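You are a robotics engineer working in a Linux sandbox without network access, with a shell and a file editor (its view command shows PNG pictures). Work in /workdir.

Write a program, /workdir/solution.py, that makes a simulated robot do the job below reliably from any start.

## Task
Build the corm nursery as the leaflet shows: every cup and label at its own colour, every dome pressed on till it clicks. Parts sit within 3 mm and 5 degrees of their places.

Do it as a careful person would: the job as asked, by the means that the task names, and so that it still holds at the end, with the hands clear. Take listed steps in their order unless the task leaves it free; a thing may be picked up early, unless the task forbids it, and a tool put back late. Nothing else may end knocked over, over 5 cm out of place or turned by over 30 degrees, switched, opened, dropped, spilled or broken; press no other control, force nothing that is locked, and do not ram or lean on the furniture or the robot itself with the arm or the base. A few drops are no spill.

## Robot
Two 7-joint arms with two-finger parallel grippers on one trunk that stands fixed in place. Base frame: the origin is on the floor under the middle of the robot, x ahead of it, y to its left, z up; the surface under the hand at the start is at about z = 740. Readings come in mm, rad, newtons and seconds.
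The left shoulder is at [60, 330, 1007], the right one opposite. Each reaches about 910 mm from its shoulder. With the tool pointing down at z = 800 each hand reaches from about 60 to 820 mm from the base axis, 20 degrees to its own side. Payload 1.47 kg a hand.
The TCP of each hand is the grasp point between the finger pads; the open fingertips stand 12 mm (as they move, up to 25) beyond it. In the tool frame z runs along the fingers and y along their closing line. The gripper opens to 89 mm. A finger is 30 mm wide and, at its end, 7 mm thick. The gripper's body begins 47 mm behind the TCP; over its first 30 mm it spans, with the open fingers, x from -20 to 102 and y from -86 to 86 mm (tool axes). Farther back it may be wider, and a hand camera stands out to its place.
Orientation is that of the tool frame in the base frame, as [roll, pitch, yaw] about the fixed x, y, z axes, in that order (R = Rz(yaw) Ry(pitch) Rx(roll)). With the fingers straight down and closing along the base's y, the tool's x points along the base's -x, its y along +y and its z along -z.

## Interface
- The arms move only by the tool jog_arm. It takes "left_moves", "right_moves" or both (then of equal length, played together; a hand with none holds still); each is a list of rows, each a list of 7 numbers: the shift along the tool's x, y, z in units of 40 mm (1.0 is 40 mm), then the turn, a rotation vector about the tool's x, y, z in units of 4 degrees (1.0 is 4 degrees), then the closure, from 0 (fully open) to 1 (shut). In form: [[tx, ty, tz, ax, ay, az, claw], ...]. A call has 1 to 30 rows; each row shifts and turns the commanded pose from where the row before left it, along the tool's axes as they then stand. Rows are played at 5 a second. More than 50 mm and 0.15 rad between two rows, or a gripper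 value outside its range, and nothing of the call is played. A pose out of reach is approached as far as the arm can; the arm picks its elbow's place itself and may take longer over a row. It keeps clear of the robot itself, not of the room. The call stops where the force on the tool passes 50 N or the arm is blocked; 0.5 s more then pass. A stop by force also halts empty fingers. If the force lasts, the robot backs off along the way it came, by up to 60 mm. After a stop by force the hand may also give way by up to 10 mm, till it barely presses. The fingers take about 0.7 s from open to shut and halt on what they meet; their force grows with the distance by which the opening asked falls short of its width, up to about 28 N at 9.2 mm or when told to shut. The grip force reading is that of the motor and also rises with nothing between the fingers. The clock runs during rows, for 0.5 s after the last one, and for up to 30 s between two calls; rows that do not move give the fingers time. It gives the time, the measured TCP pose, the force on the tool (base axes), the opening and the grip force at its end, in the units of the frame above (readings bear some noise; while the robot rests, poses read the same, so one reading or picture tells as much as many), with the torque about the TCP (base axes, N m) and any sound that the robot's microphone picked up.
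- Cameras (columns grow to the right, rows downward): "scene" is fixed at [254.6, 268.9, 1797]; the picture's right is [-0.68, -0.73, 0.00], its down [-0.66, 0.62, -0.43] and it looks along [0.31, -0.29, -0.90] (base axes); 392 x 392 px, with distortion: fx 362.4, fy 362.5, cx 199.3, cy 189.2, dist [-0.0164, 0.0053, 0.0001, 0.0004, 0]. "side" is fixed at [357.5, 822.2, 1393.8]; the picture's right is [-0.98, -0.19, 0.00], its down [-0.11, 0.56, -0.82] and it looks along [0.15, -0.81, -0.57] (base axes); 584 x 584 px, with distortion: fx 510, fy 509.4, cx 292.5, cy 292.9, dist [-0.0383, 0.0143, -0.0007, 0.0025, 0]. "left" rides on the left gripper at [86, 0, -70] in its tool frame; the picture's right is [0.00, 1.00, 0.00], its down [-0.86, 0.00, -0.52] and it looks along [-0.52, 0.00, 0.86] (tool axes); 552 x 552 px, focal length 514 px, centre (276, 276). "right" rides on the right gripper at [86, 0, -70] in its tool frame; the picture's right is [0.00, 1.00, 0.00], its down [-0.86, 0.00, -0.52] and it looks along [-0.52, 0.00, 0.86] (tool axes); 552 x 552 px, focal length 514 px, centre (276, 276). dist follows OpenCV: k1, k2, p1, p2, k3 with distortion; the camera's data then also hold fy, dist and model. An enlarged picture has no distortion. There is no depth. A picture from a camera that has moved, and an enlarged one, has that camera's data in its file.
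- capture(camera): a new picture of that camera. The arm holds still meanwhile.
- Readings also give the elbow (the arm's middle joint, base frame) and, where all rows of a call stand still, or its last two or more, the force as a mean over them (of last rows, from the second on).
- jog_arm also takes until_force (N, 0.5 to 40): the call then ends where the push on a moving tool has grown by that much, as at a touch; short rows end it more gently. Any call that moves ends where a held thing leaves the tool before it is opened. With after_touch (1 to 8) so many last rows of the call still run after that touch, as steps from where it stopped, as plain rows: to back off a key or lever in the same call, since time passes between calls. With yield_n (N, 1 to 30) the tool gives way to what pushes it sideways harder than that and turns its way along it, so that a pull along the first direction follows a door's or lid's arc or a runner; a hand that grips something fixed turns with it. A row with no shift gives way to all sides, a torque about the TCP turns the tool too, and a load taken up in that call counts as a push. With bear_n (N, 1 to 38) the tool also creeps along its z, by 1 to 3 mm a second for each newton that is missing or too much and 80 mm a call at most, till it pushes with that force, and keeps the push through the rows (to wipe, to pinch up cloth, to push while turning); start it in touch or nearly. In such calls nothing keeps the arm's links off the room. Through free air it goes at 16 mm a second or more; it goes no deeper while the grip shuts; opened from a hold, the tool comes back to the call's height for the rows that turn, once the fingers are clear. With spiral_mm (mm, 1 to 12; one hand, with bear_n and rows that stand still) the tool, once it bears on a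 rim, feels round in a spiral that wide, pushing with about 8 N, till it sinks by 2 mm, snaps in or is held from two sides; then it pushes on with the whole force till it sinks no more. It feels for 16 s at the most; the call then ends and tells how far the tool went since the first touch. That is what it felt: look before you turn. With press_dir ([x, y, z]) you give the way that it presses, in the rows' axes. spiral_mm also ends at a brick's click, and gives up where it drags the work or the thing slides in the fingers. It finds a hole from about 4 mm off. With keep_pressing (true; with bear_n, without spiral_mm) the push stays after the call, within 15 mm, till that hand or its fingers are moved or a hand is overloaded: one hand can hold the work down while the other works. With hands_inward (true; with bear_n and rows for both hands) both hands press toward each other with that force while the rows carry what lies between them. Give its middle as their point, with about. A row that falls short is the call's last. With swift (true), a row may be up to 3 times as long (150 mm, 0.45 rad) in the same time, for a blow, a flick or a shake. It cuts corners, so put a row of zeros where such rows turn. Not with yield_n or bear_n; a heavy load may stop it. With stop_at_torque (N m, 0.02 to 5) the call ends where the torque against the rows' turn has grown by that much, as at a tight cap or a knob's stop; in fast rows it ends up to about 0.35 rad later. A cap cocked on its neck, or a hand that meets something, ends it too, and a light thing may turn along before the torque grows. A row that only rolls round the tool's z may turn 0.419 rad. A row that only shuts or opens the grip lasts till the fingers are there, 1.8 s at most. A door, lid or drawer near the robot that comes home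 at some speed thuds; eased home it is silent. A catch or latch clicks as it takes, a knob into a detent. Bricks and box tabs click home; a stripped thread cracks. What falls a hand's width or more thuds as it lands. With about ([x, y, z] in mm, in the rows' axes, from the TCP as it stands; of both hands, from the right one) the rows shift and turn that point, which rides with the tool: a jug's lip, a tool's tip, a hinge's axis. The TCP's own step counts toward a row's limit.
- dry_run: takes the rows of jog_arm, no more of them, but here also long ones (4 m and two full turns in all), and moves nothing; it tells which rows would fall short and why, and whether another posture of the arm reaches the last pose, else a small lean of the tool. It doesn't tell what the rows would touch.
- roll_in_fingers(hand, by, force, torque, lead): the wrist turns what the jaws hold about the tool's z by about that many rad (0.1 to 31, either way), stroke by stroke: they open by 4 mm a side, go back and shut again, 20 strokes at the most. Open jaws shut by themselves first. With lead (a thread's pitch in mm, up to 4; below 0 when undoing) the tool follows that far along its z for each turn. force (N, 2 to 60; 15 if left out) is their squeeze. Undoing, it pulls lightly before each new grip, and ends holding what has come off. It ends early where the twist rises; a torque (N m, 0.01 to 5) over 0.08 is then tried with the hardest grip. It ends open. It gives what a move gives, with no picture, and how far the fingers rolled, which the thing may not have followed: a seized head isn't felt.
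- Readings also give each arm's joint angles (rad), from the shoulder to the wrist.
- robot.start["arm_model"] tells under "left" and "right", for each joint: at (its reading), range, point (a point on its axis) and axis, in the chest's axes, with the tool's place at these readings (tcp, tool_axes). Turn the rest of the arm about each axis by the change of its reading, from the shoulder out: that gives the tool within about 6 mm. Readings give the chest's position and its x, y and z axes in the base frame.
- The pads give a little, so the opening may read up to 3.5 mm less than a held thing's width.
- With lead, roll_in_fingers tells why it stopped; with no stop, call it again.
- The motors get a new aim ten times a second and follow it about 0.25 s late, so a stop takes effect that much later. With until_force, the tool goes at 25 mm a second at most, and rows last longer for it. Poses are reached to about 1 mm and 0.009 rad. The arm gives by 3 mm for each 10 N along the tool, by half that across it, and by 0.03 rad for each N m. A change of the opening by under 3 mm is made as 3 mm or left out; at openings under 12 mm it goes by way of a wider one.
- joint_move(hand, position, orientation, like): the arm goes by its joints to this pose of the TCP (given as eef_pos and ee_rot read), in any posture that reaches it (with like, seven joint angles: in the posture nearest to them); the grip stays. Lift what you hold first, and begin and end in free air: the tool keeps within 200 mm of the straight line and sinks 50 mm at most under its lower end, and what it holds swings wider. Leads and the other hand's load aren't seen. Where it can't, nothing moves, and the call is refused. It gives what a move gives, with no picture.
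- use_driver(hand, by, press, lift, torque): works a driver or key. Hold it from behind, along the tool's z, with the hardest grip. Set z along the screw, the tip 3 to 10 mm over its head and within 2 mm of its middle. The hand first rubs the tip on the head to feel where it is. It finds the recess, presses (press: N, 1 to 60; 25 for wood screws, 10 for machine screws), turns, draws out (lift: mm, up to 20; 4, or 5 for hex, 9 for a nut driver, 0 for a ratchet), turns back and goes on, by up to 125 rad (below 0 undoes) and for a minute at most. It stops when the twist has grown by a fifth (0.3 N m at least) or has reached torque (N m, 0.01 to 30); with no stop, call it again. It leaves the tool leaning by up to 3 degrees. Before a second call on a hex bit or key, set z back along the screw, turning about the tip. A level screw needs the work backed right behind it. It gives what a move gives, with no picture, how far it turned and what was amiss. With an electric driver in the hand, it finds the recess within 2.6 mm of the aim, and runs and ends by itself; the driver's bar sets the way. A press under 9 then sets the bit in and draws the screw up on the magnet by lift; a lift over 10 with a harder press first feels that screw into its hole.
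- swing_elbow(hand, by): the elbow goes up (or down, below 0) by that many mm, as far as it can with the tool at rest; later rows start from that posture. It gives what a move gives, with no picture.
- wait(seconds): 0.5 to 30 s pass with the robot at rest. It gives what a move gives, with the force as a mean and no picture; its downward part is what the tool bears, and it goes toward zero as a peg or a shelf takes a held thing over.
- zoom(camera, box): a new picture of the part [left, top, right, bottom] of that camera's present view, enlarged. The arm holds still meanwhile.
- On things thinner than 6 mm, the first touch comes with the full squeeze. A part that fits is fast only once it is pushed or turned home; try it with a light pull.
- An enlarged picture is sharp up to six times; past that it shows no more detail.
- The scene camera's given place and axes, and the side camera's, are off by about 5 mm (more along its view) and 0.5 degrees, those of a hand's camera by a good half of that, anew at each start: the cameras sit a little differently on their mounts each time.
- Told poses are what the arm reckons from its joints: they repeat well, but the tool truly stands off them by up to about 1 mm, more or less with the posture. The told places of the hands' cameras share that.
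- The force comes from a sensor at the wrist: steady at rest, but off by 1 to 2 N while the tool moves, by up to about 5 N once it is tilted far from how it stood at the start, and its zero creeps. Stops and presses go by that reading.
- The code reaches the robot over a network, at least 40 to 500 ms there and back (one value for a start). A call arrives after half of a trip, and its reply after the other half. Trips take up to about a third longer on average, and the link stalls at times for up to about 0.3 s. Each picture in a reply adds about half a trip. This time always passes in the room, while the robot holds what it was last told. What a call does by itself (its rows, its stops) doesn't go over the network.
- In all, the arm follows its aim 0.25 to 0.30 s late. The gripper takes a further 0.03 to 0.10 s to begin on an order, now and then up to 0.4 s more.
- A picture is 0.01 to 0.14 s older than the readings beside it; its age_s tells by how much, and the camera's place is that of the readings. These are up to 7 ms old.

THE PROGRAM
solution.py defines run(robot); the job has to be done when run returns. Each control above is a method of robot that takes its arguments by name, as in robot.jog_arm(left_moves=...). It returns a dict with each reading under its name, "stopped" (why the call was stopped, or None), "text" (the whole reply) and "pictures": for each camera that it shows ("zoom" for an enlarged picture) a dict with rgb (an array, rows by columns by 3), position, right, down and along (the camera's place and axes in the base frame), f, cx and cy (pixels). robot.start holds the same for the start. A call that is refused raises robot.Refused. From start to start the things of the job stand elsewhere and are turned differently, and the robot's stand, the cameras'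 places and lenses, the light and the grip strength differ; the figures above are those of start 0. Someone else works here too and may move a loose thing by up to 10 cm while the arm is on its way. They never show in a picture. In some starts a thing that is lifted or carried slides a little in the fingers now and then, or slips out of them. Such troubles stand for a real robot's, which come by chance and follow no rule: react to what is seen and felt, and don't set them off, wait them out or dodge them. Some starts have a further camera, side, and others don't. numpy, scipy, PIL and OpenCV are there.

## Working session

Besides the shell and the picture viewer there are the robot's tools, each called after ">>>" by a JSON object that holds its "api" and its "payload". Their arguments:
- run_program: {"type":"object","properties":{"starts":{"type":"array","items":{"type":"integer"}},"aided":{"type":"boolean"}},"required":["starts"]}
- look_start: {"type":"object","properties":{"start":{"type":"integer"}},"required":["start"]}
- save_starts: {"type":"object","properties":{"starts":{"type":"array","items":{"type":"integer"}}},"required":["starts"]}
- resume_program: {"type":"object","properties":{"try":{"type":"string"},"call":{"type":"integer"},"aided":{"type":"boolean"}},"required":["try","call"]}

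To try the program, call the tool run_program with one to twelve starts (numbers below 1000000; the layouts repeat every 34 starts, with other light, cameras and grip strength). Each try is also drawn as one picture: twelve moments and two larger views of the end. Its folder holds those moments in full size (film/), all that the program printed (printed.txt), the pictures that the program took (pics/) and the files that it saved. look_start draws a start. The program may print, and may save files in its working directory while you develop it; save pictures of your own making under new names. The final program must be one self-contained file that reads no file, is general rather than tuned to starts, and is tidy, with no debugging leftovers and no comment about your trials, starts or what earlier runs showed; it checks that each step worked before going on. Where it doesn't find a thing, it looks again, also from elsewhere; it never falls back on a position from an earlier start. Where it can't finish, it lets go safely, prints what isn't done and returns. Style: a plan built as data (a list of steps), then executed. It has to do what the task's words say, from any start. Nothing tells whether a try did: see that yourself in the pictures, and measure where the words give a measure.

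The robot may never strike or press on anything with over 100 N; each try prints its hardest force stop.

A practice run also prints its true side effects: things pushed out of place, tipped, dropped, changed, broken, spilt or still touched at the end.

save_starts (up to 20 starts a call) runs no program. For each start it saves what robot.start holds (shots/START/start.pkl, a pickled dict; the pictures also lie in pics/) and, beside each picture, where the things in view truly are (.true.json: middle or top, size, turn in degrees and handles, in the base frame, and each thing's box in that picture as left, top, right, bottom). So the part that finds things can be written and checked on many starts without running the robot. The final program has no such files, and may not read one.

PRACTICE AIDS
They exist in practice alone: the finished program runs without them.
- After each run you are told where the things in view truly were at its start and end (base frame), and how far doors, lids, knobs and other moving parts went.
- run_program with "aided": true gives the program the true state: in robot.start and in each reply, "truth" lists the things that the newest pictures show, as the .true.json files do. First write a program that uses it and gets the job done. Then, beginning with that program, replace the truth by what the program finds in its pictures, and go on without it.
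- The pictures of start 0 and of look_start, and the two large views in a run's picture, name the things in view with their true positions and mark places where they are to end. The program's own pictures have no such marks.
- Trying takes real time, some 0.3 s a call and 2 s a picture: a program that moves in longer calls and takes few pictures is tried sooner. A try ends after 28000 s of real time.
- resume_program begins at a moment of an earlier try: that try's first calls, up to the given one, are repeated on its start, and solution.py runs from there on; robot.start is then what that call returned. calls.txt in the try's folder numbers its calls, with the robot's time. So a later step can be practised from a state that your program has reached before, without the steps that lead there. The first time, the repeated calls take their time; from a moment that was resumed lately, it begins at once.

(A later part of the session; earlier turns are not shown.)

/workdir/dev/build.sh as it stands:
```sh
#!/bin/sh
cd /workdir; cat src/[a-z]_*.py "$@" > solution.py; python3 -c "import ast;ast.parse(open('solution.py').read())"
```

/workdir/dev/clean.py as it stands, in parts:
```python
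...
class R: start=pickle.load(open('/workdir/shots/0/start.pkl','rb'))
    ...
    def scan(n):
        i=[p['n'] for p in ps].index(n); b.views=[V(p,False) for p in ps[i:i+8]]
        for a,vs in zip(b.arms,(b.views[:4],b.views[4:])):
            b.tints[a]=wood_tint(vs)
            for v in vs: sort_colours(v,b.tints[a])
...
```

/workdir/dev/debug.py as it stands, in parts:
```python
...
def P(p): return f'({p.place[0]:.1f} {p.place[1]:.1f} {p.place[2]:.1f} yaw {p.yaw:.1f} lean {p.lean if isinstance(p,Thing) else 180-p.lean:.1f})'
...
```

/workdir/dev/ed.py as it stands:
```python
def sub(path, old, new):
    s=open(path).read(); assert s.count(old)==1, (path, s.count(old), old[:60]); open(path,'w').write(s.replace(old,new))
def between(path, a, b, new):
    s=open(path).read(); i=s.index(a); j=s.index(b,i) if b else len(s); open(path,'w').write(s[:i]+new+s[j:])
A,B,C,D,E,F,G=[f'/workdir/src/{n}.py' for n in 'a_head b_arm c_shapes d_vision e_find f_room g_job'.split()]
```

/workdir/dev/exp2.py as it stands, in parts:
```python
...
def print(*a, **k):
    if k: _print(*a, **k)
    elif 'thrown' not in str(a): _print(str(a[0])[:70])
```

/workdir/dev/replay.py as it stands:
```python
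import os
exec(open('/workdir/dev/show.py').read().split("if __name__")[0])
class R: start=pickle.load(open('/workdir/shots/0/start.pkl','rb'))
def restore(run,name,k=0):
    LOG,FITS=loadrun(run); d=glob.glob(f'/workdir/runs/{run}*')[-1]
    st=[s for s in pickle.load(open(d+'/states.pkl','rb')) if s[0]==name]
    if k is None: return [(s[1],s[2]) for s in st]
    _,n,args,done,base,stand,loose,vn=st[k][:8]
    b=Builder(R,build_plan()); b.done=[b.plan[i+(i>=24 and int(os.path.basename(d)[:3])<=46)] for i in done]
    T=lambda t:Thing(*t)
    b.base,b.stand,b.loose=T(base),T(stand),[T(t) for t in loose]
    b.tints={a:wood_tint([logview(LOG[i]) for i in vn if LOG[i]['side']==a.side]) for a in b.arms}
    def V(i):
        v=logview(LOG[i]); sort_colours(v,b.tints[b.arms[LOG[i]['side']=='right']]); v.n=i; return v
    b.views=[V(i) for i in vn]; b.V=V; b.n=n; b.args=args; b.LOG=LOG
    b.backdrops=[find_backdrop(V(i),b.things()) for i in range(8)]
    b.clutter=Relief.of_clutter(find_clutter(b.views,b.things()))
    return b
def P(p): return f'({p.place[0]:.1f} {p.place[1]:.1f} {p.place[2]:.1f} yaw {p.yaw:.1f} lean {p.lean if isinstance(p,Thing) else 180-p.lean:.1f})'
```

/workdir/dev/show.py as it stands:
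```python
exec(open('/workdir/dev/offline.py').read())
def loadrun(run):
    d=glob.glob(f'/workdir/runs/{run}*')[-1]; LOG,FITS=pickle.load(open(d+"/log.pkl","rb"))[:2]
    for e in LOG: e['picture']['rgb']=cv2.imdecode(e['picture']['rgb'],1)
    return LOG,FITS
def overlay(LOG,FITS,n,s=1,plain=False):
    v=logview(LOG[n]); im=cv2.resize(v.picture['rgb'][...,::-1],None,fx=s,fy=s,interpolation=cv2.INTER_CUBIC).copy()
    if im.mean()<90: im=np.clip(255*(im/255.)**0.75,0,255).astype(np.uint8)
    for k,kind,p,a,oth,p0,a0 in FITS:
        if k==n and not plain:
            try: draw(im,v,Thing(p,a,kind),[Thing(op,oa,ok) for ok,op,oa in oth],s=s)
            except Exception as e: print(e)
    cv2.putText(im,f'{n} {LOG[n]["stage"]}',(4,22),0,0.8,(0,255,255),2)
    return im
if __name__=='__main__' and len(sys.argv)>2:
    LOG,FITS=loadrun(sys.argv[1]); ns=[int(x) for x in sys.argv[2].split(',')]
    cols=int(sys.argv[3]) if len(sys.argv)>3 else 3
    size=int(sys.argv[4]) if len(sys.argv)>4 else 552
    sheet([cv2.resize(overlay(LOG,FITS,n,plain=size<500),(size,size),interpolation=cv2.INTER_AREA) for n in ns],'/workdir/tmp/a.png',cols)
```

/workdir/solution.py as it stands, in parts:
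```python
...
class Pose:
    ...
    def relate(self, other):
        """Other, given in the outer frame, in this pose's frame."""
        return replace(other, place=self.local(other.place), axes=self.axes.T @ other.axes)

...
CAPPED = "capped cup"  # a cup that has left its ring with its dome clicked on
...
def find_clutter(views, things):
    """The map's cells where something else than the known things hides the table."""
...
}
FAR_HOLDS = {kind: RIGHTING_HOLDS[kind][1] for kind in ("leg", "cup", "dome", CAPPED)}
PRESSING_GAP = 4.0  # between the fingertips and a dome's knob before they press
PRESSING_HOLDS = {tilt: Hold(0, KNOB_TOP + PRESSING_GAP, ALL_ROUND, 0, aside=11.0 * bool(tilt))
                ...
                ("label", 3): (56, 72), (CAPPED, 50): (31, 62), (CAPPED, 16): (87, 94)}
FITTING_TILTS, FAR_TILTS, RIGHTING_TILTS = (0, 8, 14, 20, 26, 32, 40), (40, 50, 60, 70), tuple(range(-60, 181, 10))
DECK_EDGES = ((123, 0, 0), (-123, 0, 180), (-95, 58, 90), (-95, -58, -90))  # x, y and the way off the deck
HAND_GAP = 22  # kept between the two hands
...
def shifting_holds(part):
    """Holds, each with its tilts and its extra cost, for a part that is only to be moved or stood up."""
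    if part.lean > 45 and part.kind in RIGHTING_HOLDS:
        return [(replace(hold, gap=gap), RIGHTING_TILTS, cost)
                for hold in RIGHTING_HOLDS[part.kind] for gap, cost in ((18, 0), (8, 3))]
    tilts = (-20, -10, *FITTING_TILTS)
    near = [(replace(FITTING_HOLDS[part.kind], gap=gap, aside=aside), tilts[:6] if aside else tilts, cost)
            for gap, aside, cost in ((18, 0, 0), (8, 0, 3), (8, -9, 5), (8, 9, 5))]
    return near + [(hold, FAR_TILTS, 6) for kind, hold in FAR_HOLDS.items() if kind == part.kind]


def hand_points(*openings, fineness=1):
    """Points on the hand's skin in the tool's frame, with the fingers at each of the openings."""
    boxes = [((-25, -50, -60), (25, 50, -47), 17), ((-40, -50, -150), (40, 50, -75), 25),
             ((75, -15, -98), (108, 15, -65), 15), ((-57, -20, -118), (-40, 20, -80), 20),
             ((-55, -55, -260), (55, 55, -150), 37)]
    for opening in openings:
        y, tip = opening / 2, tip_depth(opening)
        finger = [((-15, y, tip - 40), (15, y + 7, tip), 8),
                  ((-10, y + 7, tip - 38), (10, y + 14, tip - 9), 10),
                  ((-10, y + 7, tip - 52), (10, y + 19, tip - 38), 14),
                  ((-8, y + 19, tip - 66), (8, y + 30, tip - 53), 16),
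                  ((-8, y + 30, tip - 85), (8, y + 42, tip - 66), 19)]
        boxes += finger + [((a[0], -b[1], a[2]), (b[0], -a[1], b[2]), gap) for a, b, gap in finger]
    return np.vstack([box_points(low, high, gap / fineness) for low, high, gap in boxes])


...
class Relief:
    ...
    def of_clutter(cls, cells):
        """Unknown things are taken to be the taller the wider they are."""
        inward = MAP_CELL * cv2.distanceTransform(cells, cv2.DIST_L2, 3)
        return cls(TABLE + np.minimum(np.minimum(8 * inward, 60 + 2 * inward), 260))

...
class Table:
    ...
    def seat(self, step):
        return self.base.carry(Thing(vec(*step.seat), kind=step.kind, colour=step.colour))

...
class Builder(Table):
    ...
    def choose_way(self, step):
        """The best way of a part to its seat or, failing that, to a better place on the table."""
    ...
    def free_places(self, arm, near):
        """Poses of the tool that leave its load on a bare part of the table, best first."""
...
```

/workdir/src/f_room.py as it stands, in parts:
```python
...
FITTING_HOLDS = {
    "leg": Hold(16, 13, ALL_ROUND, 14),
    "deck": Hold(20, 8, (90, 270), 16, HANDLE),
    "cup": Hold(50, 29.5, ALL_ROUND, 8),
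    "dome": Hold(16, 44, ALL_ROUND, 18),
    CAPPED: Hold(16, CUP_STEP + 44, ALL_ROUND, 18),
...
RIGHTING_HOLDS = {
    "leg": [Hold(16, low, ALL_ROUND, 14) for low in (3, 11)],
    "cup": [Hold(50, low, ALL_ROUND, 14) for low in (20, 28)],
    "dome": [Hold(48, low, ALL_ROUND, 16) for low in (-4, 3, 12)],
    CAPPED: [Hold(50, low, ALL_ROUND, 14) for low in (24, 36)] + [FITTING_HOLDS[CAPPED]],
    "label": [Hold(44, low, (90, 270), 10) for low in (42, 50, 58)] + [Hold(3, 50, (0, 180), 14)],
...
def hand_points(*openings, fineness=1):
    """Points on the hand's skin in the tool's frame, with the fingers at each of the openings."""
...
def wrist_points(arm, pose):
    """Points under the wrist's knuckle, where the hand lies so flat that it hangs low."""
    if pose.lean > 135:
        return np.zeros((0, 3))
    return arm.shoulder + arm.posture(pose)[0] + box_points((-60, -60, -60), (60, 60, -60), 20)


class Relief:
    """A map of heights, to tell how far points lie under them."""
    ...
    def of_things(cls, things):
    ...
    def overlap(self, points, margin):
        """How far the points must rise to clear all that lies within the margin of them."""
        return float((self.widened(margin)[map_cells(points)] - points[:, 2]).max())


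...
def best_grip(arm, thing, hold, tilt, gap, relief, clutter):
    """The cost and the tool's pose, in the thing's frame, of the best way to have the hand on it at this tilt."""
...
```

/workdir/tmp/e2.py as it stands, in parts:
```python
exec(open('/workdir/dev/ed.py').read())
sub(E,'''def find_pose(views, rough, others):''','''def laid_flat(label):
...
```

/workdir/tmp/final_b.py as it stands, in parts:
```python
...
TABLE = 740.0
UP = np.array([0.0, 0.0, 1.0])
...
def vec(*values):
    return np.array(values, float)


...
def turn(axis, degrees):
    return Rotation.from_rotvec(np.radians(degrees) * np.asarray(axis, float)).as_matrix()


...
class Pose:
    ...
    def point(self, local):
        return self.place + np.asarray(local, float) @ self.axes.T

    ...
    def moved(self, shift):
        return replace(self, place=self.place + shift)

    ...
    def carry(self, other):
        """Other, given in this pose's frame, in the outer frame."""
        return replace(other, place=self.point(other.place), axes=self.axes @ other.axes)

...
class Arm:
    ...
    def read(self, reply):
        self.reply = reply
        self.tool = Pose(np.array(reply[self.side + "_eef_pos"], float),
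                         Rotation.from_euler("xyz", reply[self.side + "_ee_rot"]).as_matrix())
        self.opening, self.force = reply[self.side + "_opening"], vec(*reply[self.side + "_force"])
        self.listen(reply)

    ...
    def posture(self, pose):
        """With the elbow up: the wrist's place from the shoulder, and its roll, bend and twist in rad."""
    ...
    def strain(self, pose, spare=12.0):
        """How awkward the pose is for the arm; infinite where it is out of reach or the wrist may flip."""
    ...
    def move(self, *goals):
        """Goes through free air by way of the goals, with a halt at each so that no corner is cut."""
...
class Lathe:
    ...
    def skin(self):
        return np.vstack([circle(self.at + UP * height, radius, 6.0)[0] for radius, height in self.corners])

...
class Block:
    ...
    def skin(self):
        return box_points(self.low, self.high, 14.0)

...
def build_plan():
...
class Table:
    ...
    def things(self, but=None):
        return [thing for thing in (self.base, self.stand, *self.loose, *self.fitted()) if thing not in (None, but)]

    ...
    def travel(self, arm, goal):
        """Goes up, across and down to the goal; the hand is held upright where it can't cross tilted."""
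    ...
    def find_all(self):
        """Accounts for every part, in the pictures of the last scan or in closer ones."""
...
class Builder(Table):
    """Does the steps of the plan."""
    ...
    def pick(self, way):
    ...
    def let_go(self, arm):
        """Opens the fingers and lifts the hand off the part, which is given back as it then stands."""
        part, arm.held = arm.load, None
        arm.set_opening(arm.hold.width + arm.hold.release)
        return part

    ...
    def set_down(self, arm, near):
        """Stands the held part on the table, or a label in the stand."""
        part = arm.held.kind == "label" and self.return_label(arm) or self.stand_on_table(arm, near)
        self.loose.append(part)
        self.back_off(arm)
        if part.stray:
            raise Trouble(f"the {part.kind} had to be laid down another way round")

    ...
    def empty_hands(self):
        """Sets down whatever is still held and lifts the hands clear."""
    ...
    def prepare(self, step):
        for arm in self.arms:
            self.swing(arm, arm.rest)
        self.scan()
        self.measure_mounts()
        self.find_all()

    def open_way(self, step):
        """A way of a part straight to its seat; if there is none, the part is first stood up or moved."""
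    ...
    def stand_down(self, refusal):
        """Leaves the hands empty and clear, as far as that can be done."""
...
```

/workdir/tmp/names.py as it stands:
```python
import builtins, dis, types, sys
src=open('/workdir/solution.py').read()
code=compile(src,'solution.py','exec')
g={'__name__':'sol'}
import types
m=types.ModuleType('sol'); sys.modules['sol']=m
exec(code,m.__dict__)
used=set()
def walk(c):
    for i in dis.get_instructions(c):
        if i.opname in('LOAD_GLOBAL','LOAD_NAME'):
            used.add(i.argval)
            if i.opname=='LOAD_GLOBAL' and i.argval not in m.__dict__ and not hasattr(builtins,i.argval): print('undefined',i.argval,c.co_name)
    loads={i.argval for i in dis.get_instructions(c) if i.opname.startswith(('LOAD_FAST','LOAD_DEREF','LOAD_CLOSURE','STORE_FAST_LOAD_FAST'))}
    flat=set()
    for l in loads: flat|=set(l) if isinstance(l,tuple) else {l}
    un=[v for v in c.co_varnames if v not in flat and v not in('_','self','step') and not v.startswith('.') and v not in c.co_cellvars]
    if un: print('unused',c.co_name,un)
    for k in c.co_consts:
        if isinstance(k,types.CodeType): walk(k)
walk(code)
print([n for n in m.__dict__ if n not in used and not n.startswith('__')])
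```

View /workdir/tmp/a.png

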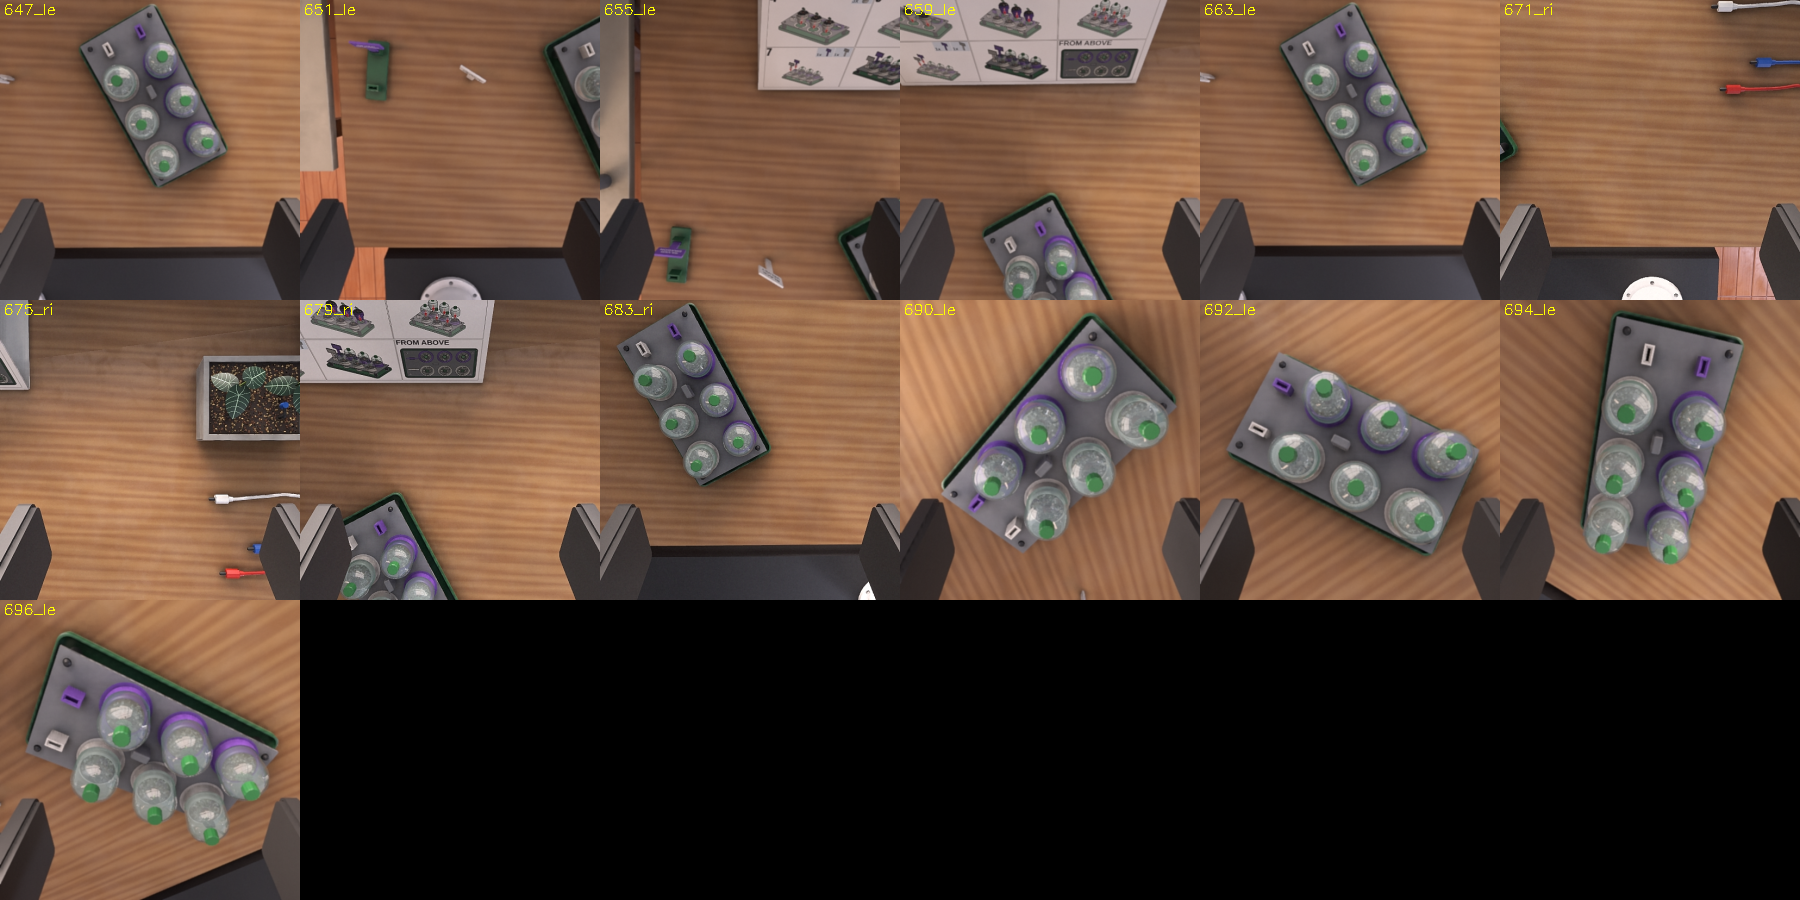

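```bash
cd /workdir && cat > dev/exp4.py <<'EOF'

def _run(robot):
    b = Builder(robot, build_plan()); b.prepare(b.plan[0]); b.done = b.plan[:1]
    far = max((t for t in b.loose if t.kind == 'dome'), key=lambda t: t.place[0])
    if far.place[0] > 900:
        b.loose.remove(far); b.loose.append(far); b.candidates = lambda step: [b.loose[-1]]
        way = b.open_way(next(s for s in b.plan if s.kind == 'dome')); b.pick(way); b.set_down(way.arm, way.part)
        print('far dome moved to', P(b.loose[-1])); del b.candidates
        return
    step = next(s for s in b.plan if s.kind == 'label')
    way = b.open_way(step); arm = way.arm; b.pick(way)
    others = [t for t in b.things()]
    spot = max((vec(x, y, TABLE) for x in range(380, 701, 20) for y in range(100, 481, 20)), key=lambda s: min(np.linalg.norm(t.skin[:, :2] - s[:2], axis=1).min() for t in others))
    pose = Pose(spot + UP * 85, arm.tool.axes @ turn((1, 0, 0), 15))
    b.travel(arm, pose); b.let_go(arm); arm.move(arm.aim.moved(UP * 90)); b.last_mishap = arm.tool
    for n in range(4):
        try:
            b.empty_hands(); b.scan(); b.find_all()
            way = b.open_way(step); print('label ready', P(way.part)); break
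        except Trouble as e: print(e)
    b.stand_down(robot.Refused)
EOF
dev/build.sh dev/debug.py dev/exp4.py
```

```text
(no output)
```

>>> {"api": "run_program", "payload": {"starts": [116,118,117,122]}}

```text
start 116: the program ran to its end; ended at 437 s after 206 calls; force stops 0; side effects: none; picture: runs/059_start116/film.png
truly, at the start (base frame, mm): nursery base middle [469.0, 44.0, 750.0], turned -152.0 degrees; deck leg middle [777.0, -216.0, 760.0], turned 17.0 degrees; deck leg middle [516.0, -215.0, 760.0], turned 67.0 degrees; deck leg middle [425.0, -344.0, 760.0], turned 20.0 degrees; deck leg middle [790.0, -152.0, 760.0], turned -134.0 degrees; cup deck middle [721.0, 62.0, 754.0], turned -87.0 degrees; white corm cup middle [489.0, 226.0, 776.0], turned 17.0 degrees; white corm cup middle [607.0, 340.0, 776.0], turned 108.0 degrees; white corm cup middle [685.0, 263.0, 776.0], turned 169.0 degrees; white name label middle [491.0, 462.0, 787.0], turned -96.0 degrees; purple corm cup middle [392.0, 328.0, 776.0], turned 170.0 degrees; purple corm cup middle [581.0, 238.0, 776.0], turned -156.0 degrees; purple corm cup middle [727.0, 371.0, 776.0], turned 83.0 degrees; purple name label middle [551.0, 456.0, 787.0], turned -96.0 degrees; clear dome middle [499.0, -153.0, 767.0], turned 76.0 degrees; clear dome middle [600.0, -145.0, 767.0], turned -59.0 degrees
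truly, at the end (base frame, mm): nursery base middle [469.0, 44.0, 750.0], turned -152.0 degrees; deck leg middle [777.0, -216.0, 760.0], turned 17.0 degrees; deck leg middle [516.0, -215.0, 760.0], turned 67.0 degrees; deck leg middle [425.0, -344.0, 760.0], turned 20.0 degrees; deck leg middle [790.0, -152.0, 760.0], turned -134.0 degrees; cup deck middle [721.0, 62.0, 754.0], turned -87.0 degrees; white corm cup middle [489.0, 226.0, 776.0], turned 17.0 degrees; white corm cup middle [607.0, 340.0, 776.0], turned 108.0 degrees; white corm cup middle [685.0, 263.0, 776.0], turned 169.0 degrees; white name label middle [491.0, 461.0, 787.0], turned 85.0 degrees; purple corm cup middle [392.0, 328.0, 776.0], turned 170.0 degrees; purple corm cup middle [581.0, 238.0, 776.0], turned -156.0 degrees; purple corm cup middle [727.0, 371.0, 776.0], turned 83.0 degrees; purple name label middle [551.0, 456.0, 787.0], turned -95.0 degrees; clear dome middle [499.0, -153.0, 767.0], turned 76.0 degrees; clear dome middle [600.0, -145.0, 767.0], turned -59.0 degrees
the label had to be laid down another way round
label ready (490.8 461.2 748.0 yaw 84.5 lean 0.0)

start 118: the program ran to its end; ended at 129 s after 62 calls; force stops 0; side effects: none; picture: runs/059_start118/film.png
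truly, at the start (base frame, mm): nursery base middle [448.0, 86.0, 750.0], turned 58.0 degrees; deck leg middle [830.0, -145.0, 760.0], turned -128.0 degrees; deck leg middle [671.0, -307.0, 760.0], turned 176.0 degrees; deck leg middle [660.0, -265.0, 760.0], turned 39.0 degrees; deck leg middle [854.0, -269.0, 760.0], turned -88.0 degrees; cup deck middle [719.0, 66.0, 754.0], turned -86.0 degrees; white corm cup middle [446.0, 307.0, 776.0], turned -45.0 degrees; white corm cup middle [655.0, 372.0, 776.0], turned 140.0 degrees; white corm cup middle [756.0, 309.0, 776.0], turned 95.0 degrees; white name label middle [607.0, 447.0, 787.0], turned -71.0 degrees; purple corm cup middle [457.0, 426.0, 776.0], turned -16.0 degrees; purple corm cup middle [665.0, 275.0, 776.0], turned -156.0 degrees; purple corm cup middle [754.0, 435.0, 776.0], turned -168.0 degrees; purple name label middle [664.0, 467.0, 787.0], turned -71.0 degrees; clear dome middle [518.0, -125.0, 767.0], turned 101.0 degrees; clear dome middle [619.0, -139.0, 767.0], turned -17.0 degrees
truly, at the end (base frame, mm): nursery base middle [448.0, 86.0, 750.0], turned 58.0 degrees; deck leg middle [830.0, -145.0, 760.0], turned -128.0 degrees; deck leg middle [671.0, -307.0, 760.0], turned 176.0 degrees; deck leg middle [660.0, -265.0, 760.0], turned 39.0 degrees; deck leg middle [854.0, -269.0, 760.0], turned -88.0 degrees; cup deck middle [719.0, 66.0, 754.0], turned -86.0 degrees; white corm cup middle [446.0, 307.0, 776.0], turned -45.0 degrees; white corm cup middle [655.0, 372.0, 776.0], turned 140.0 degrees; white corm cup middle [756.0, 309.0, 776.0], turned 95.0 degrees; white name label middle [607.0, 447.0, 787.0], turned -71.0 degrees; purple corm cup middle [457.0, 426.0, 776.0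], turned -16.0 degrees; purple corm cup middle [665.0, 275.0, 776.0], turned -156.0 degrees; purple corm cup middle [754.0, 435.0, 776.0], turned -168.0 degrees; purple name label middle [664.0, 467.0, 787.0], turned -71.0 degrees; clear dome middle [518.0, -125.0, 767.0], turned 101.0 degrees; clear dome middle [619.0, -139.0, 767.0], turned -17.0 degrees
n if s.kind == 'dome')); b.pick(way); b.set_down(way.arm, way.part)
  File "solution.py", line 1953, in open_way
    raise Trouble(f"no hand gets both to a {step.kind} and to its seat")
<run_path>.Trouble: no hand gets both to a dome and to its seat

start 117: the program ran to its end; ended at 705 s after 273 calls; force stops 0; side effects: cn label white on the floor; picture: runs/059_start117/film.png
truly, at the start (base frame, mm): nursery base middle [544.0, -88.0, 750.0], turned -95.0 degrees; deck leg middle [674.0, -275.0, 760.0], turned -134.0 degrees; deck leg middle [657.0, -334.0, 760.0], turned 160.0 degrees; deck leg middle [774.0, -487.0, 760.0], turned -49.0 degrees; deck leg middle [420.0, -215.0, 760.0], turned 164.0 degrees; cup deck middle [722.0, -100.0, 754.0], turned -90.0 degrees; white corm cup middle [391.0, 72.0, 776.0], turned 124.0 degrees; white corm cup middle [630.0, 181.0, 776.0], turned 14.0 degrees; white corm cup middle [754.0, 113.0, 776.0], turned 35.0 degrees; white name label middle [538.0, 301.0, 787.0], turned -83.0 degrees; purple corm cup middle [513.0, 143.0, 776.0], turned -145.0 degrees; purple corm cup middle [594.0, 105.0, 776.0], turned -99.0 degrees; purple corm cup middle [738.0, 235.0, 776.0], turned -1.0 degrees; purple name label middle [598.0, 307.0, 787.0], turned -83.0 degrees; clear dome middle [503.0, -298.0, 767.0], turned -30.0 degrees; clear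 dome middle [590.0, -302.0, 767.0], turned 84.0 degrees
truly, at the end (base frame, mm): nursery base middle [544.0, -88.0, 750.0], turned -95.0 degrees; deck leg middle [674.0, -275.0, 760.0], turned -134.0 degrees; deck leg middle [657.0, -334.0, 760.0], turned 160.0 degrees; deck leg middle [774.0, -487.0, 760.0], turned -49.0 degrees; deck leg middle [420.0, -215.0, 760.0], turned 164.0 degrees; cup deck middle [722.0, -100.0, 754.0], turned -90.0 degrees; white corm cup middle [391.0, 72.0, 776.0], turned 124.0 degrees; white corm cup middle [630.0, 181.0, 776.0], turned 14.0 degrees; white corm cup middle [754.0, 113.0, 776.0], turned 35.0 degrees; purple corm cup middle [513.0, 143.0, 776.0], turned -145.0 degrees; purple corm cup middle [594.0, 105.0, 776.0], turned -99.0 degrees; purple corm cup middle [738.0, 235.0, 776.0], turned -1.0 degrees; purple name label middle [598.0, 307.0, 787.0], turned -83.0 degrees; clear dome middle [503.0, -298.0, 767.0], turned -30.0 degrees; clear dome middle [590.0, -302.0, 767.0], turned 84.0 degrees; clear dome middle [765.0, -278.0, 767.0], turned 173.0 degrees
no hand gets both to a label and to its seat
a label wasn't found
a label wasn't found
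a label wasn't found

start 122: the program ran to its end; ended at 860 s after 355 calls; force stops 0; side effects: hu chimney tipped; hu chimney was pushed out of place; picture: runs/059_start122/film.png
truly, at the start (base frame, mm): nursery base middle [534.0, -6.0, 750.0], turned -94.0 degrees; deck leg middle [447.0, -251.0, 760.0], turned 52.0 degrees; deck leg middle [394.0, -132.0, 760.0], turned 6.0 degrees; deck leg middle [660.0, -407.0, 760.0], turned 173.0 degrees; deck leg middle [734.0, -283.0, 760.0], turned 75.0 degrees; cup deck middle [723.0, 20.0, 754.0], turned -89.0 degrees; white corm cup middle [444.0, 196.0, 776.0], turned 56.0 degrees; white corm cup middle [618.0, 299.0, 776.0], turned 107.0 degrees; white corm cup middle [797.0, 263.0, 776.0], turned 69.0 degrees; white name label middle [456.0, 374.0, 787.0], turned -77.0 degrees; purple corm cup middle [525.0, 281.0, 776.0], turned 169.0 degrees; purple corm cup middle [700.0, 209.0, 776.0], turned -164.0 degrees; purple corm cup middle [712.0, 286.0, 776.0], turned -90.0 degrees; purple name label middle [515.0, 387.0, 787.0], turned -77.0 degrees; clear dome middle [526.0, -205.0, 767.0], turned 96.0 degrees; clear dome middle [611.0, -209.0, 767.0], turned 84.0 degrees
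truly, at the end (base frame, mm): nursery base middle [534.0, -6.0, 750.0], turned -94.0 degrees; deck leg middle [447.0, -251.0, 760.0], turned 52.0 degrees; deck leg middle [394.0, -132.0, 760.0], turned 6.0 degrees; deck leg middle [660.0, -407.0, 760.0], turned 173.0 degrees; deck leg middle [734.0, -283.0, 760.0], turned 75.0 degrees; cup deck middle [723.0, 20.0, 754.0], turned -89.0 degrees; white corm cup middle [444.0, 196.0, 776.0], turned 56.0 degrees; white corm cup middle [618.0, 299.0, 776.0], turned 107.0 degrees; white corm cup middle [797.0, 263.0, 776.0], turned 69.0 degrees; white name label middle [714.0, 494.0, 729.0], turned -92.0 degrees; purple corm cup middle [525.0, 281.0, 776.0], turned 169.0 degrees; purple corm cup middle [700.0, 209.0, 776.0], turned -164.0 degrees; purple corm cup middle [712.0, 286.0, 776.0], turned -90.0 degrees; purple name label middle [515.0, 387.0, 787.0], turned -77.0 degrees; clear dome middle [526.0, -205.0, 767.0], turned 96.0 degrees; clear dome middle [611.0, -209.0, 767.0], turned 84.0 degrees
a label wasn't found
a label wasn't found
a label wasn't found
a label wasn't found
```

```bash
cd /workdir; cut -c1-220 runs/059_start118/dbg.txt | tail -22; grep -v "^  look\|    t[0-9]* 3r .*op 8[89]" runs/059_start116/dbg.txt | cut -c1-170 | tail -62
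```

```text
    t108 3r  (519.3 619.8 1110.1 yaw 19.9 lean 0.2) off [-0.4 -0.2  0.2] F [-0.1, 0.1, -0.2] op 88.8 
  look 12 left (718.7 61.4 930.0 yaw -92.4 lean 17.9) q[0.2 0.9 0.3 0.9 0.1 1.3 -1.3]
  look 13 left (678.0 82.6 924.5 yaw -21.9 lean 33.0) q[0.5 0.4 -0.1 1.9 0.1 0.3 -0.1]
  look 14 left (722.3 70.2 928.8 yaw 48.8 lean 18.1) q[0.7 0.9 -0.5 0.9 0.1 1.3 1.2]
  look 15 left (742.0 57.2 927.3 yaw -21.9 lean 11.9) q[0.4 0.9 -0.1 0.9 0.1 1.1 -0.0]
[array([ 3.81, -0.52,  0.01, -0.11, -0.23, -0.17]), array([ 0.89, -1.05, -2.35,  0.05,  0.  ,  0.06])]
take_stock 
base 448,86 0.76; stand 636,457 0.80; deck 719,66 0.93; cupp 665,276 0.86; cupp 457,426 0.79; cupp 754,435 0.78; cupw 655,372 0.75; cupw 756,310 0.72; cupw 447,308 0.71; dome 449,-251 0.78; leg 660,-264 0.75; leg 670,-30
inspect 
choose_way ['dome on white cup 1']
  NO WAY
Traceback (most recent call last):
  File "solution.py", line 2164, in run
    try: _run(robot)
         ~~~~^^^^^^^
  File "solution.py", line 2175, in _run
    way = b.open_way(next(s for s in b.plan if s.kind == 'dome')); b.pick(way); b.set_down(way.arm, way.part)
  File "solution.py", line 1953, in open_way
    raise Trouble(f"no hand gets both to a {step.kind} and to its seat")
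<run_path>.Trouble: no hand gets both to a dome and to its seat

peak MB 547.912 cpu 18.682340768
    t137 3r  (380.7 480.5 825.4 yaw 85.0 lean 15.0) off [0.7 0.  0.4] F [0.6, 0.0, 0.2] op 16.8 
empty_hands 
    t140 3r  (380.0 480.5 915.1 yaw 85.0 lean 15.0) off [0. 0. 0.] F [0.7, 0.0, 0.1] op 24.8 
scan 
take_stock 
base 470,43 0.60; stand 520,459 0.92; deck 721,60 0.91; cupp 392,329 0.77; cupp 728,370 0.77; cupp 582,238 0.73; cupw 607,340 0.71; cupw 685,262 0.68; cupw 489,225 0.65; 
inspect 
search ['label', 'white']
   hints [(412, 478, 745, 0.57)]
   hints [(388, 574, 742, 0.86), (412, 478, 742, 0.75), (316, 316, 742, 0.17)]
   pose from [412. 478. 742.] 16s
    fit v25+ label (351.6 482.5 741.5 yaw 86.1 lean 90.0) d [-60.4   4.5  -0.5] r [71.1 66.4 66.4] m 0.82
choose_way ['white label in its socket']
  left cost 85.7 (351.6 482.5 741.5 yaw 86.1 lean 90.0) pick (424.4 477.6 764.6 yaw -3.9 lean 0.0) DETOUR rel 90 low 58 gap 18 aside 0.0
pick 
    fit v29 label (351.6 483.0 741.5 yaw 86.0 lean 90.0) d [ 0.7 -0.2  0. ] r [-0.   0.   0.5] m 0.63
    t258 3r  (424.5 477.5 809.7 yaw -4.1 lean 0.4) off [ 0.1 -0.3  0. ] F [1.0, -0.5, -0.2] op 62.1 
    t260 8r unti5.0 (424.5 477.6 772.8 yaw -4.1 lean 0.4) off [ 0.  -0.1  0.1] F [0.7, -0.9, 0.2] op 62.1 
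    t263 10r unti3.0 (424.3 477.7 760.7 yaw -4.1 lean 0.3) off [-0.2 -0.   2. ] F [0.9, -0.6, 0.6] op 62.1 ['touch']
    t265 3r  (425.4 477.8 763.9 yaw -4.1 lean 0.2) off [1.1 0.1 3.2] F [-0.6, -1.6, 8.8] op 43.9 
set_down 
    fit v30 label (439.8 280.1 766.7 yaw -33.9 lean 89.3) d [0.5 0.1 0. ] r [ 0.4  0.7 -0. ] m 0.94
    fit v30 label (439.6 279.8 766.7 yaw -33.9 lean 89.0) d [0.8 0.1 0.9] r [ 0.3  1.  -0. ] m 0.94
    t274 3r  (398.9 219.0 788.1 yaw -124.0 lean 0.4) off [ 0.   0.3 -0.1] F [0.9, -0.1, -0.1] op 43.9 
    t276 11r unti3.0 (399.6 218.8 763.7 yaw -124.0 lean 0.4) off [ 0.7 -0.   8.5] F [0.7, -0.4, 0.9] op 43.9 ['touch']
    t278 3r  (398.7 219.4 764.0 yaw -124.0 lean 0.4) off [-0.9  0.6  0.3] F [0.7, 0.0, 0.0] op 54.1 
!! set_down: the label had to be laid down another way round
empty_hands 
    t281 3r  (398.7 218.9 799.5 yaw -124.2 lean 0.8) off [-0.5  0.1  0.3] F [0.8, -0.2, -0.3] op 62.1 
scan 
take_stock 
base 470,44 0.62; stand 521,458 0.92; deck 722,61 0.91; cupp 393,328 0.83; cupp 726,371 0.83; cupp 581,238 0.74; cupw 607,340 0.72; cupw 684,263 0.70; cupw 489,226 0.63; 
inspect 
search ['label', 'white']
   hints [(406, 230, 742, 0.7)]
   hints [(406, 230, 742, 0.76), (478, 216, 859, 0.19)]
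   pose from [406. 230. 742.] 18s
    fit v39+ label (440.8 280.8 741.5 yaw -33.4 lean 90.0) d [34.8 50.8 -0.5] r [ 87.2 -26.2 -26.2] m 0.79
choose_way ['white label in its socket']
  left cost 53.1 (440.8 280.8 741.5 yaw -33.4 lean 90.0) pick (398.6 217.0 768.8 yaw 56.6 lean 40.0) DETOUR rel 50 low 50 gap 18 aside 0.0
pick 
    fit v43 label (440.6 280.5 741.5 yaw -33.8 lean 90.0) d [-0.2 -0.3  0. ] r [-0.   0.  -0.3] m 0.86
    t402 3r  (398.2 217.0 814.0 yaw 56.1 lean 39.9) off [0.2 0.1 0.1] F [1.0, -0.6, -0.7] op 62.1 
    t404 8r unti5.0 (398.2 217.7 776.2 yaw 56.1 lean 39.9) off [ 0.1  0.8 -0.6] F [0.9, -0.5, -0.7] op 62.1 
    t407 10r unti3.0 (398.0 217.2 765.8 yaw 56.1 lean 39.9) off [-0.1  0.3  3. ] F [0.7, -0.3, 0.2] op 62.1 ['touch']
    t408 3r  (398.3 216.2 768.0 yaw 56.2 lean 39.9) off [ 0.3 -1.   2.2] F [0.9, -2.1, 4.6] op 43.9 
set_down 
put 
    fit v44 label (454.9 464.8 780.8 yaw -95.7 lean 0.7) d [ 1.  -0.3  0. ] r [0.1 0.5 0. ] m 0.59
    fit v44 label (445.8 465.8 781.3 yaw -95.8 lean 5.9) d [ 0.4 -0.5 -0.1] r [ 0.3 -0.1 -0. ] m 0.57
    fit v44 stand (520.6 458.3 740.0 yaw 84.5 lean 0.0) d [0. 0. 0.] r [0. 0. 0.] m 0.00
    t419 2r unti5.0 (517.5 458.3 853.6 yaw -5.5 lean 50.4) off [ 0.1 -0.1  0. ] F [0.6, -0.7, 0.3] op 43.9 
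    t420 3r  (517.6 458.3 853.8 yaw -5.5 lean 50.4) off [ 0.6 -0.4  0.3] F [0.8, -0.6, 0.2] op 43.9 
    t424 18r unti4.0 (517.6 458.4 825.6 yaw -5.5 lean 50.4) off [ 0.4 -0.1  7. ] F [0.7, -0.1, 0.7] op 43.9 ['touch']
    t427 10r bear6 (518.0 458.4 825.4 yaw -5.4 lean 50.6) off [ 0.4  0.  -0.2] F [0.6, -0.5, 6.1] op 43.9 
    t429 3r  (517.9 458.4 825.5 yaw -5.5 lean 50.4) off [0.3 0.  3.9] F [0.8, -0.3, 0.1] op 54.1 
choose_way ['white label in its socket']
  left cost 0.7 (490.8 461.2 748.0 yaw 84.5 lean 0.0) pick (490.8 461.2 830.5 yaw 84.5 lean 0.0) direct
empty_hands 
    t432 3r  (517.6 458.6 862.3 yaw -5.8 lean 50.5) off [0.  0.  1.2] F [0.7, -0.4, 0.1] op 62.1 
posture left [-3.0 -1.0 2.2 0.7 0.2 2.4 -0.7] -> [-0.6 0.3 -0.0 1.3 0.0 1.6 -0.2] True None
peak MB 547.336 cpu 94.824850316
```

View /workdir/runs/059_start122/film.png

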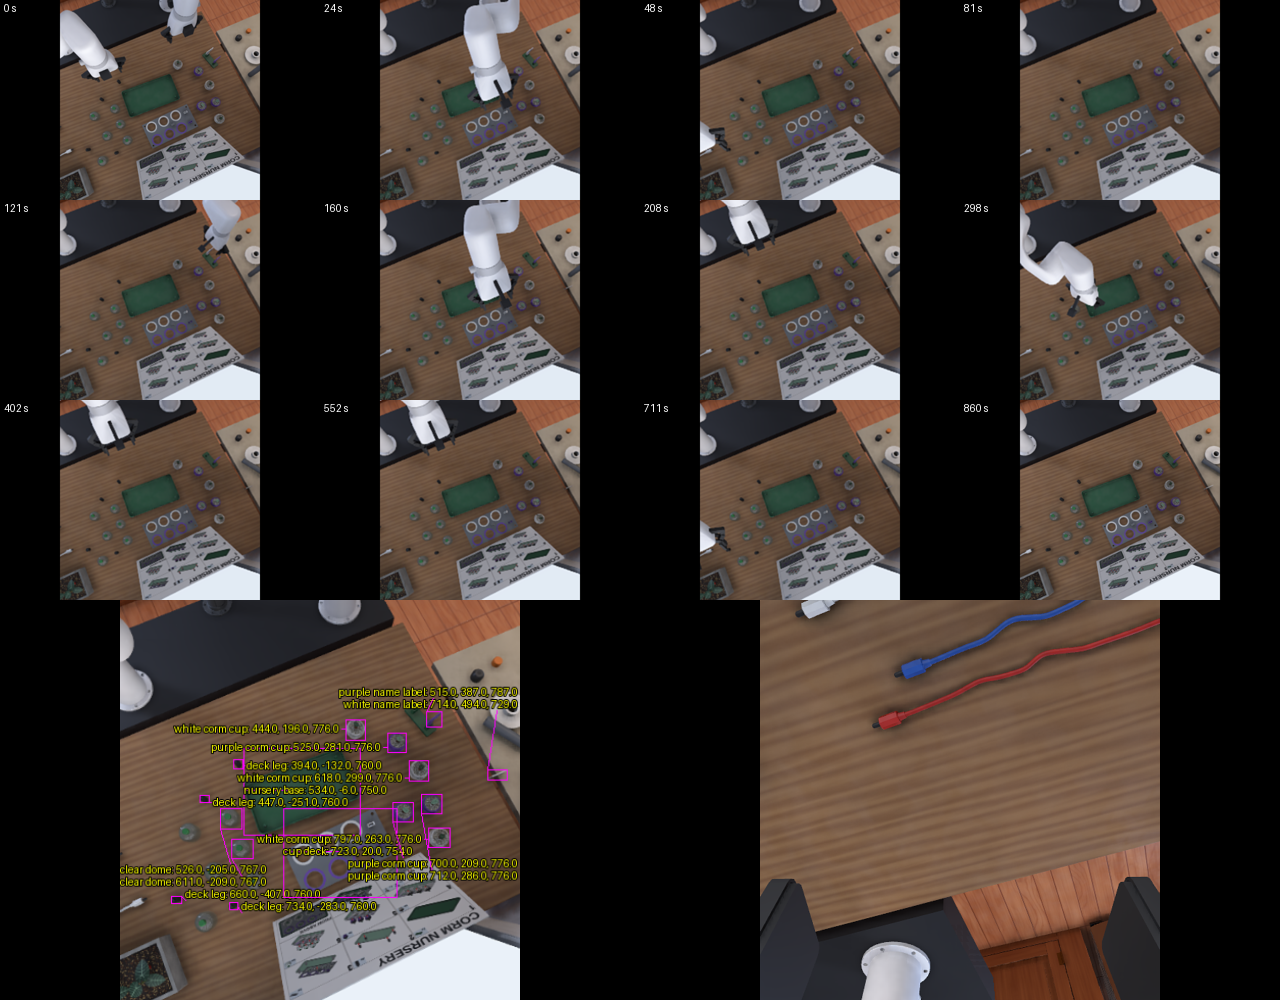

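```bash
cd /workdir && cat > tmp/c118.py <<'EOF'
exec(open('/workdir/dev/replay.py').read())
b=restore('059_start118','choose_way',0); a=b.arms[1]
d=max((t for t in b.loose if t.kind=='dome'),key=lambda t:t.place[0]); print(P(d))
relief=Relief.of_things(b.things(but=d))
for hold in (FITTING_HOLDS['dome'],*RIGHTING_HOLDS['dome'][1:]):
  for tilt in (40,50,60,70):
    pose=d.carry(hold.pose(0,tilt)); w,roll,bend,tw=a.posture(pose); pts=hand_points(hold.width,hold.width+hold.gap)
    allp=np.vstack([pose.point(pts),wrist_points(a,pose)])
    print(hold.width,hold.low,tilt,P(pose),'span',np.linalg.norm(w).round(),round(roll,2),round(bend,2),'strain',a.strain(pose),a.strain(pose.moved(UP*90),6),'ov',round(relief.overlap(allp,0),1),[round(b.clutter.overlap(allp,m)) for m in (0,12,26)],best_grip(a,d,hold,tilt,18,relief,b.clutter)[0])
EOF
python3 tmp/c118.py
```

```text
(919.9 -251.9 740.0 yaw 0.0 lean 0.0)
16 44 40 (909.6 -251.9 812.8 yaw -0.0 lean 40.0) span 639.0 0.15 0.42 strain inf 0.30204986166647413 ov -44.0 [-44, -44, -44] inf
16 44 50 (907.6 -251.9 811.6 yaw -0.0 lean 50.0) span 621.0 0.08 0.06 strain 3.114716253018392 2.625397875349615 ov -42.6 [-44, -44, -44] 0.8627340521447601
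16 44 60 (906.0 -251.9 809.5 yaw -0.0 lean 60.0) span 625.0 0.66 -0.22 strain inf inf ov -31.3 [-44, -44, -44] 2.0330717737744415
16 44 70 (904.9 -251.9 806.6 yaw -0.0 lean 70.0) span 624.0 0.32 -0.45 strain 3.1210383759091314 3.1261256144410083 ov 20.3 [-22, -22, -22] inf
48 3 40 (910.9 -251.9 770.2 yaw -0.0 lean 40.0) span 646.0 0.15 0.42 strain inf 0.3867177625994138 ov -3.0 [-3, -3, 16] inf
48 3 50 (909.2 -251.9 769.2 yaw -0.0 lean 50.0) span 631.0 0.03 0.04 strain 3.114624861341076 3.1165394058129547 ov -0.3 [-3, -3, 11] inf
48 3 60 (907.8 -251.9 767.4 yaw -0.0 lean 60.0) span 637.0 0.66 -0.21 strain inf inf ov 10.7 [-3, -3, 19] inf
48 3 70 (906.8 -251.9 764.9 yaw -0.0 lean 70.0) span 639.0 0.35 -0.42 strain inf 3.1230071405062887 ov 61.5 [20, 20, 20] inf
48 12 40 (910.9 -251.9 779.2 yaw -0.0 lean 40.0) span 644.0 0.15 0.41 strain inf 0.36563391891489255 ov -12.0 [-12, -12, 7] inf
48 12 50 (909.2 -251.9 778.2 yaw -0.0 lean 50.0) span 629.0 0.04 0.04 strain 3.1146380264197613 3.1170394058170534 ov -9.3 [-12, -12, 2] 3.123387830304572
48 12 60 (907.8 -251.9 776.4 yaw -0.0 lean 60.0) span 635.0 0.66 -0.21 strain inf inf ov 1.7 [-12, -12, 10] 37.92429748496898
48 12 70 (906.8 -251.9 773.9 yaw -0.0 lean 70.0) span 636.0 0.34 -0.43 strain 3.1224673428192222 3.1235837464270615 ov 52.7 [11, 11, 11] inf
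```

```bash
cd /workdir && cat > tmp/e3.py <<'EOF'
exec(open('/workdir/dev/ed.py').read())
sub(F,'''FITTING_TILTS, FAR_TILTS, RIGHTING_TILTS = (0, 8, 14, 20, 26, 32, 40), (40, 50, 60, 70), tuple(range(-60, 181, 10))
''','''FITTING_TILTS, FAR_TILTS, RIGHTING_TILTS = (0, 8, 14, 20, 26, 32, 40), (45, 50, 55, 60), tuple(range(-60, 181, 10))
''')
sub(F,'''FAR_HOLDS = {kind: RIGHTING_HOLDS[kind][1] for kind in ("leg", "cup", "dome", CAPPED)}
''','')
between(F,'''    tilts = (-20, -10, *FITTING_TILTS)
''','''

def hand_points''','''    usual, steep = (-20, -10, *FITTING_TILTS), (-20, -10, 0, 8, 14, 20)
    return [(replace(FITTING_HOLDS[part.kind], gap=gap, aside=aside), tilts, cost) for gap, aside, tilts, cost
            in ((18, 0, usual, 0), (8, 0, usual, 3), (8, -9, steep, 5), (8, 9, steep, 5), (18, 0, FAR_TILTS, 6))]
''')
EOF
python3 tmp/e3.py; dev/build.sh; python3 tmp/names.py; awk 'length>120' solution.py
cat > tmp/c118.py <<'EOF'
exec(open('/workdir/dev/replay.py').read())
b=restore('059_start118','choose_way',0)
d=max((t for t in b.loose if t.kind=='dome'),key=lambda t:t.place[0])
b.loose=[t for t in b.loose if t.kind=='label']; b.done=b.plan[:17]
step=b.plan[17]; print(step.name)
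b.clutter=Relief.of_clutter(find_clutter(b.views,restore('059_start118','choose_way',0).things()))
for dx in (0,7,14,21):
    b.loose.append(d.moved(vec(dx,0,0))); t=time.time(); w=b.choose_way(step)
    if w:
        a=w.arm; pose=w.part.carry(w.pick); print(dx,round(w.cost,1),P(pose),w.put is not None,np.linalg.norm(a.posture(pose)[0]).round(),np.round(a.posture(pose)[1:],2),np.round(a.posture(pose.moved(UP*45))[1:],2),round(time.time()-t,1))
        b.loose.pop(); a.tool=pose; a.held=pose.relate(w.part); a.hold=w.hold; a.origin=w.part
        pl=b.free_places(a,b.seat(step)); print('   ',len(pl),[(P(p),P(p.carry(a.held))) for p in pl[:2]]); a.held=None
    else: print(dx,None); b.loose.pop()
EOF
python3 tmp/c118.py
```

```text
unused edges ['eye']
unused edges ['eye']
unused hides ['eye']
['run']
dome on purple cup 3
0 52.1 (908.8 -249.9 812.3 yaw -10.0 lean 45.0) False 635.0 [0.54 0.35 0.7 ] [0.5  0.4  0.67] 1.7
    552 [('(508.9 282.0 812.3 yaw -10.0 lean 45.0)', '(520.0 280.0 740.0 yaw -0.0 lean 0.0)'), ('(528.9 262.0 812.3 yaw -10.0 lean 45.0)', '(540.0 260.0 740.0 yaw -0.0 lean 0.0)')]
7 52.5 (915.6 -251.9 812.3 yaw -0.0 lean 45.0) False 636.0 [0.21 0.28 0.27] [0.2  0.32 0.25] 1.7
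    536 [('(508.7 280.0 812.3 yaw -0.0 lean 45.0)', '(520.0 280.0 740.0 yaw -0.0 lean 0.0)'), ('(528.7 260.0 812.3 yaw -0.0 lean 45.0)', '(540.0 260.0 740.0 yaw -0.0 lean 0.0)')]
14 54.6 (921.6 -251.9 811.6 yaw -0.0 lean 50.0) False 635.0 [0.24 0.15 0.28] [0.26 0.19 0.3 ] 1.7
    497 [('(507.8 320.0 811.6 yaw -0.0 lean 50.0)', '(520.0 320.0 740.0 yaw -0.0 lean 0.0)'), ('(507.8 300.0 811.6 yaw -0.0 lean 50.0)', '(520.0 300.0 740.0 yaw -0.0 lean 0.0)')]
21 None
```

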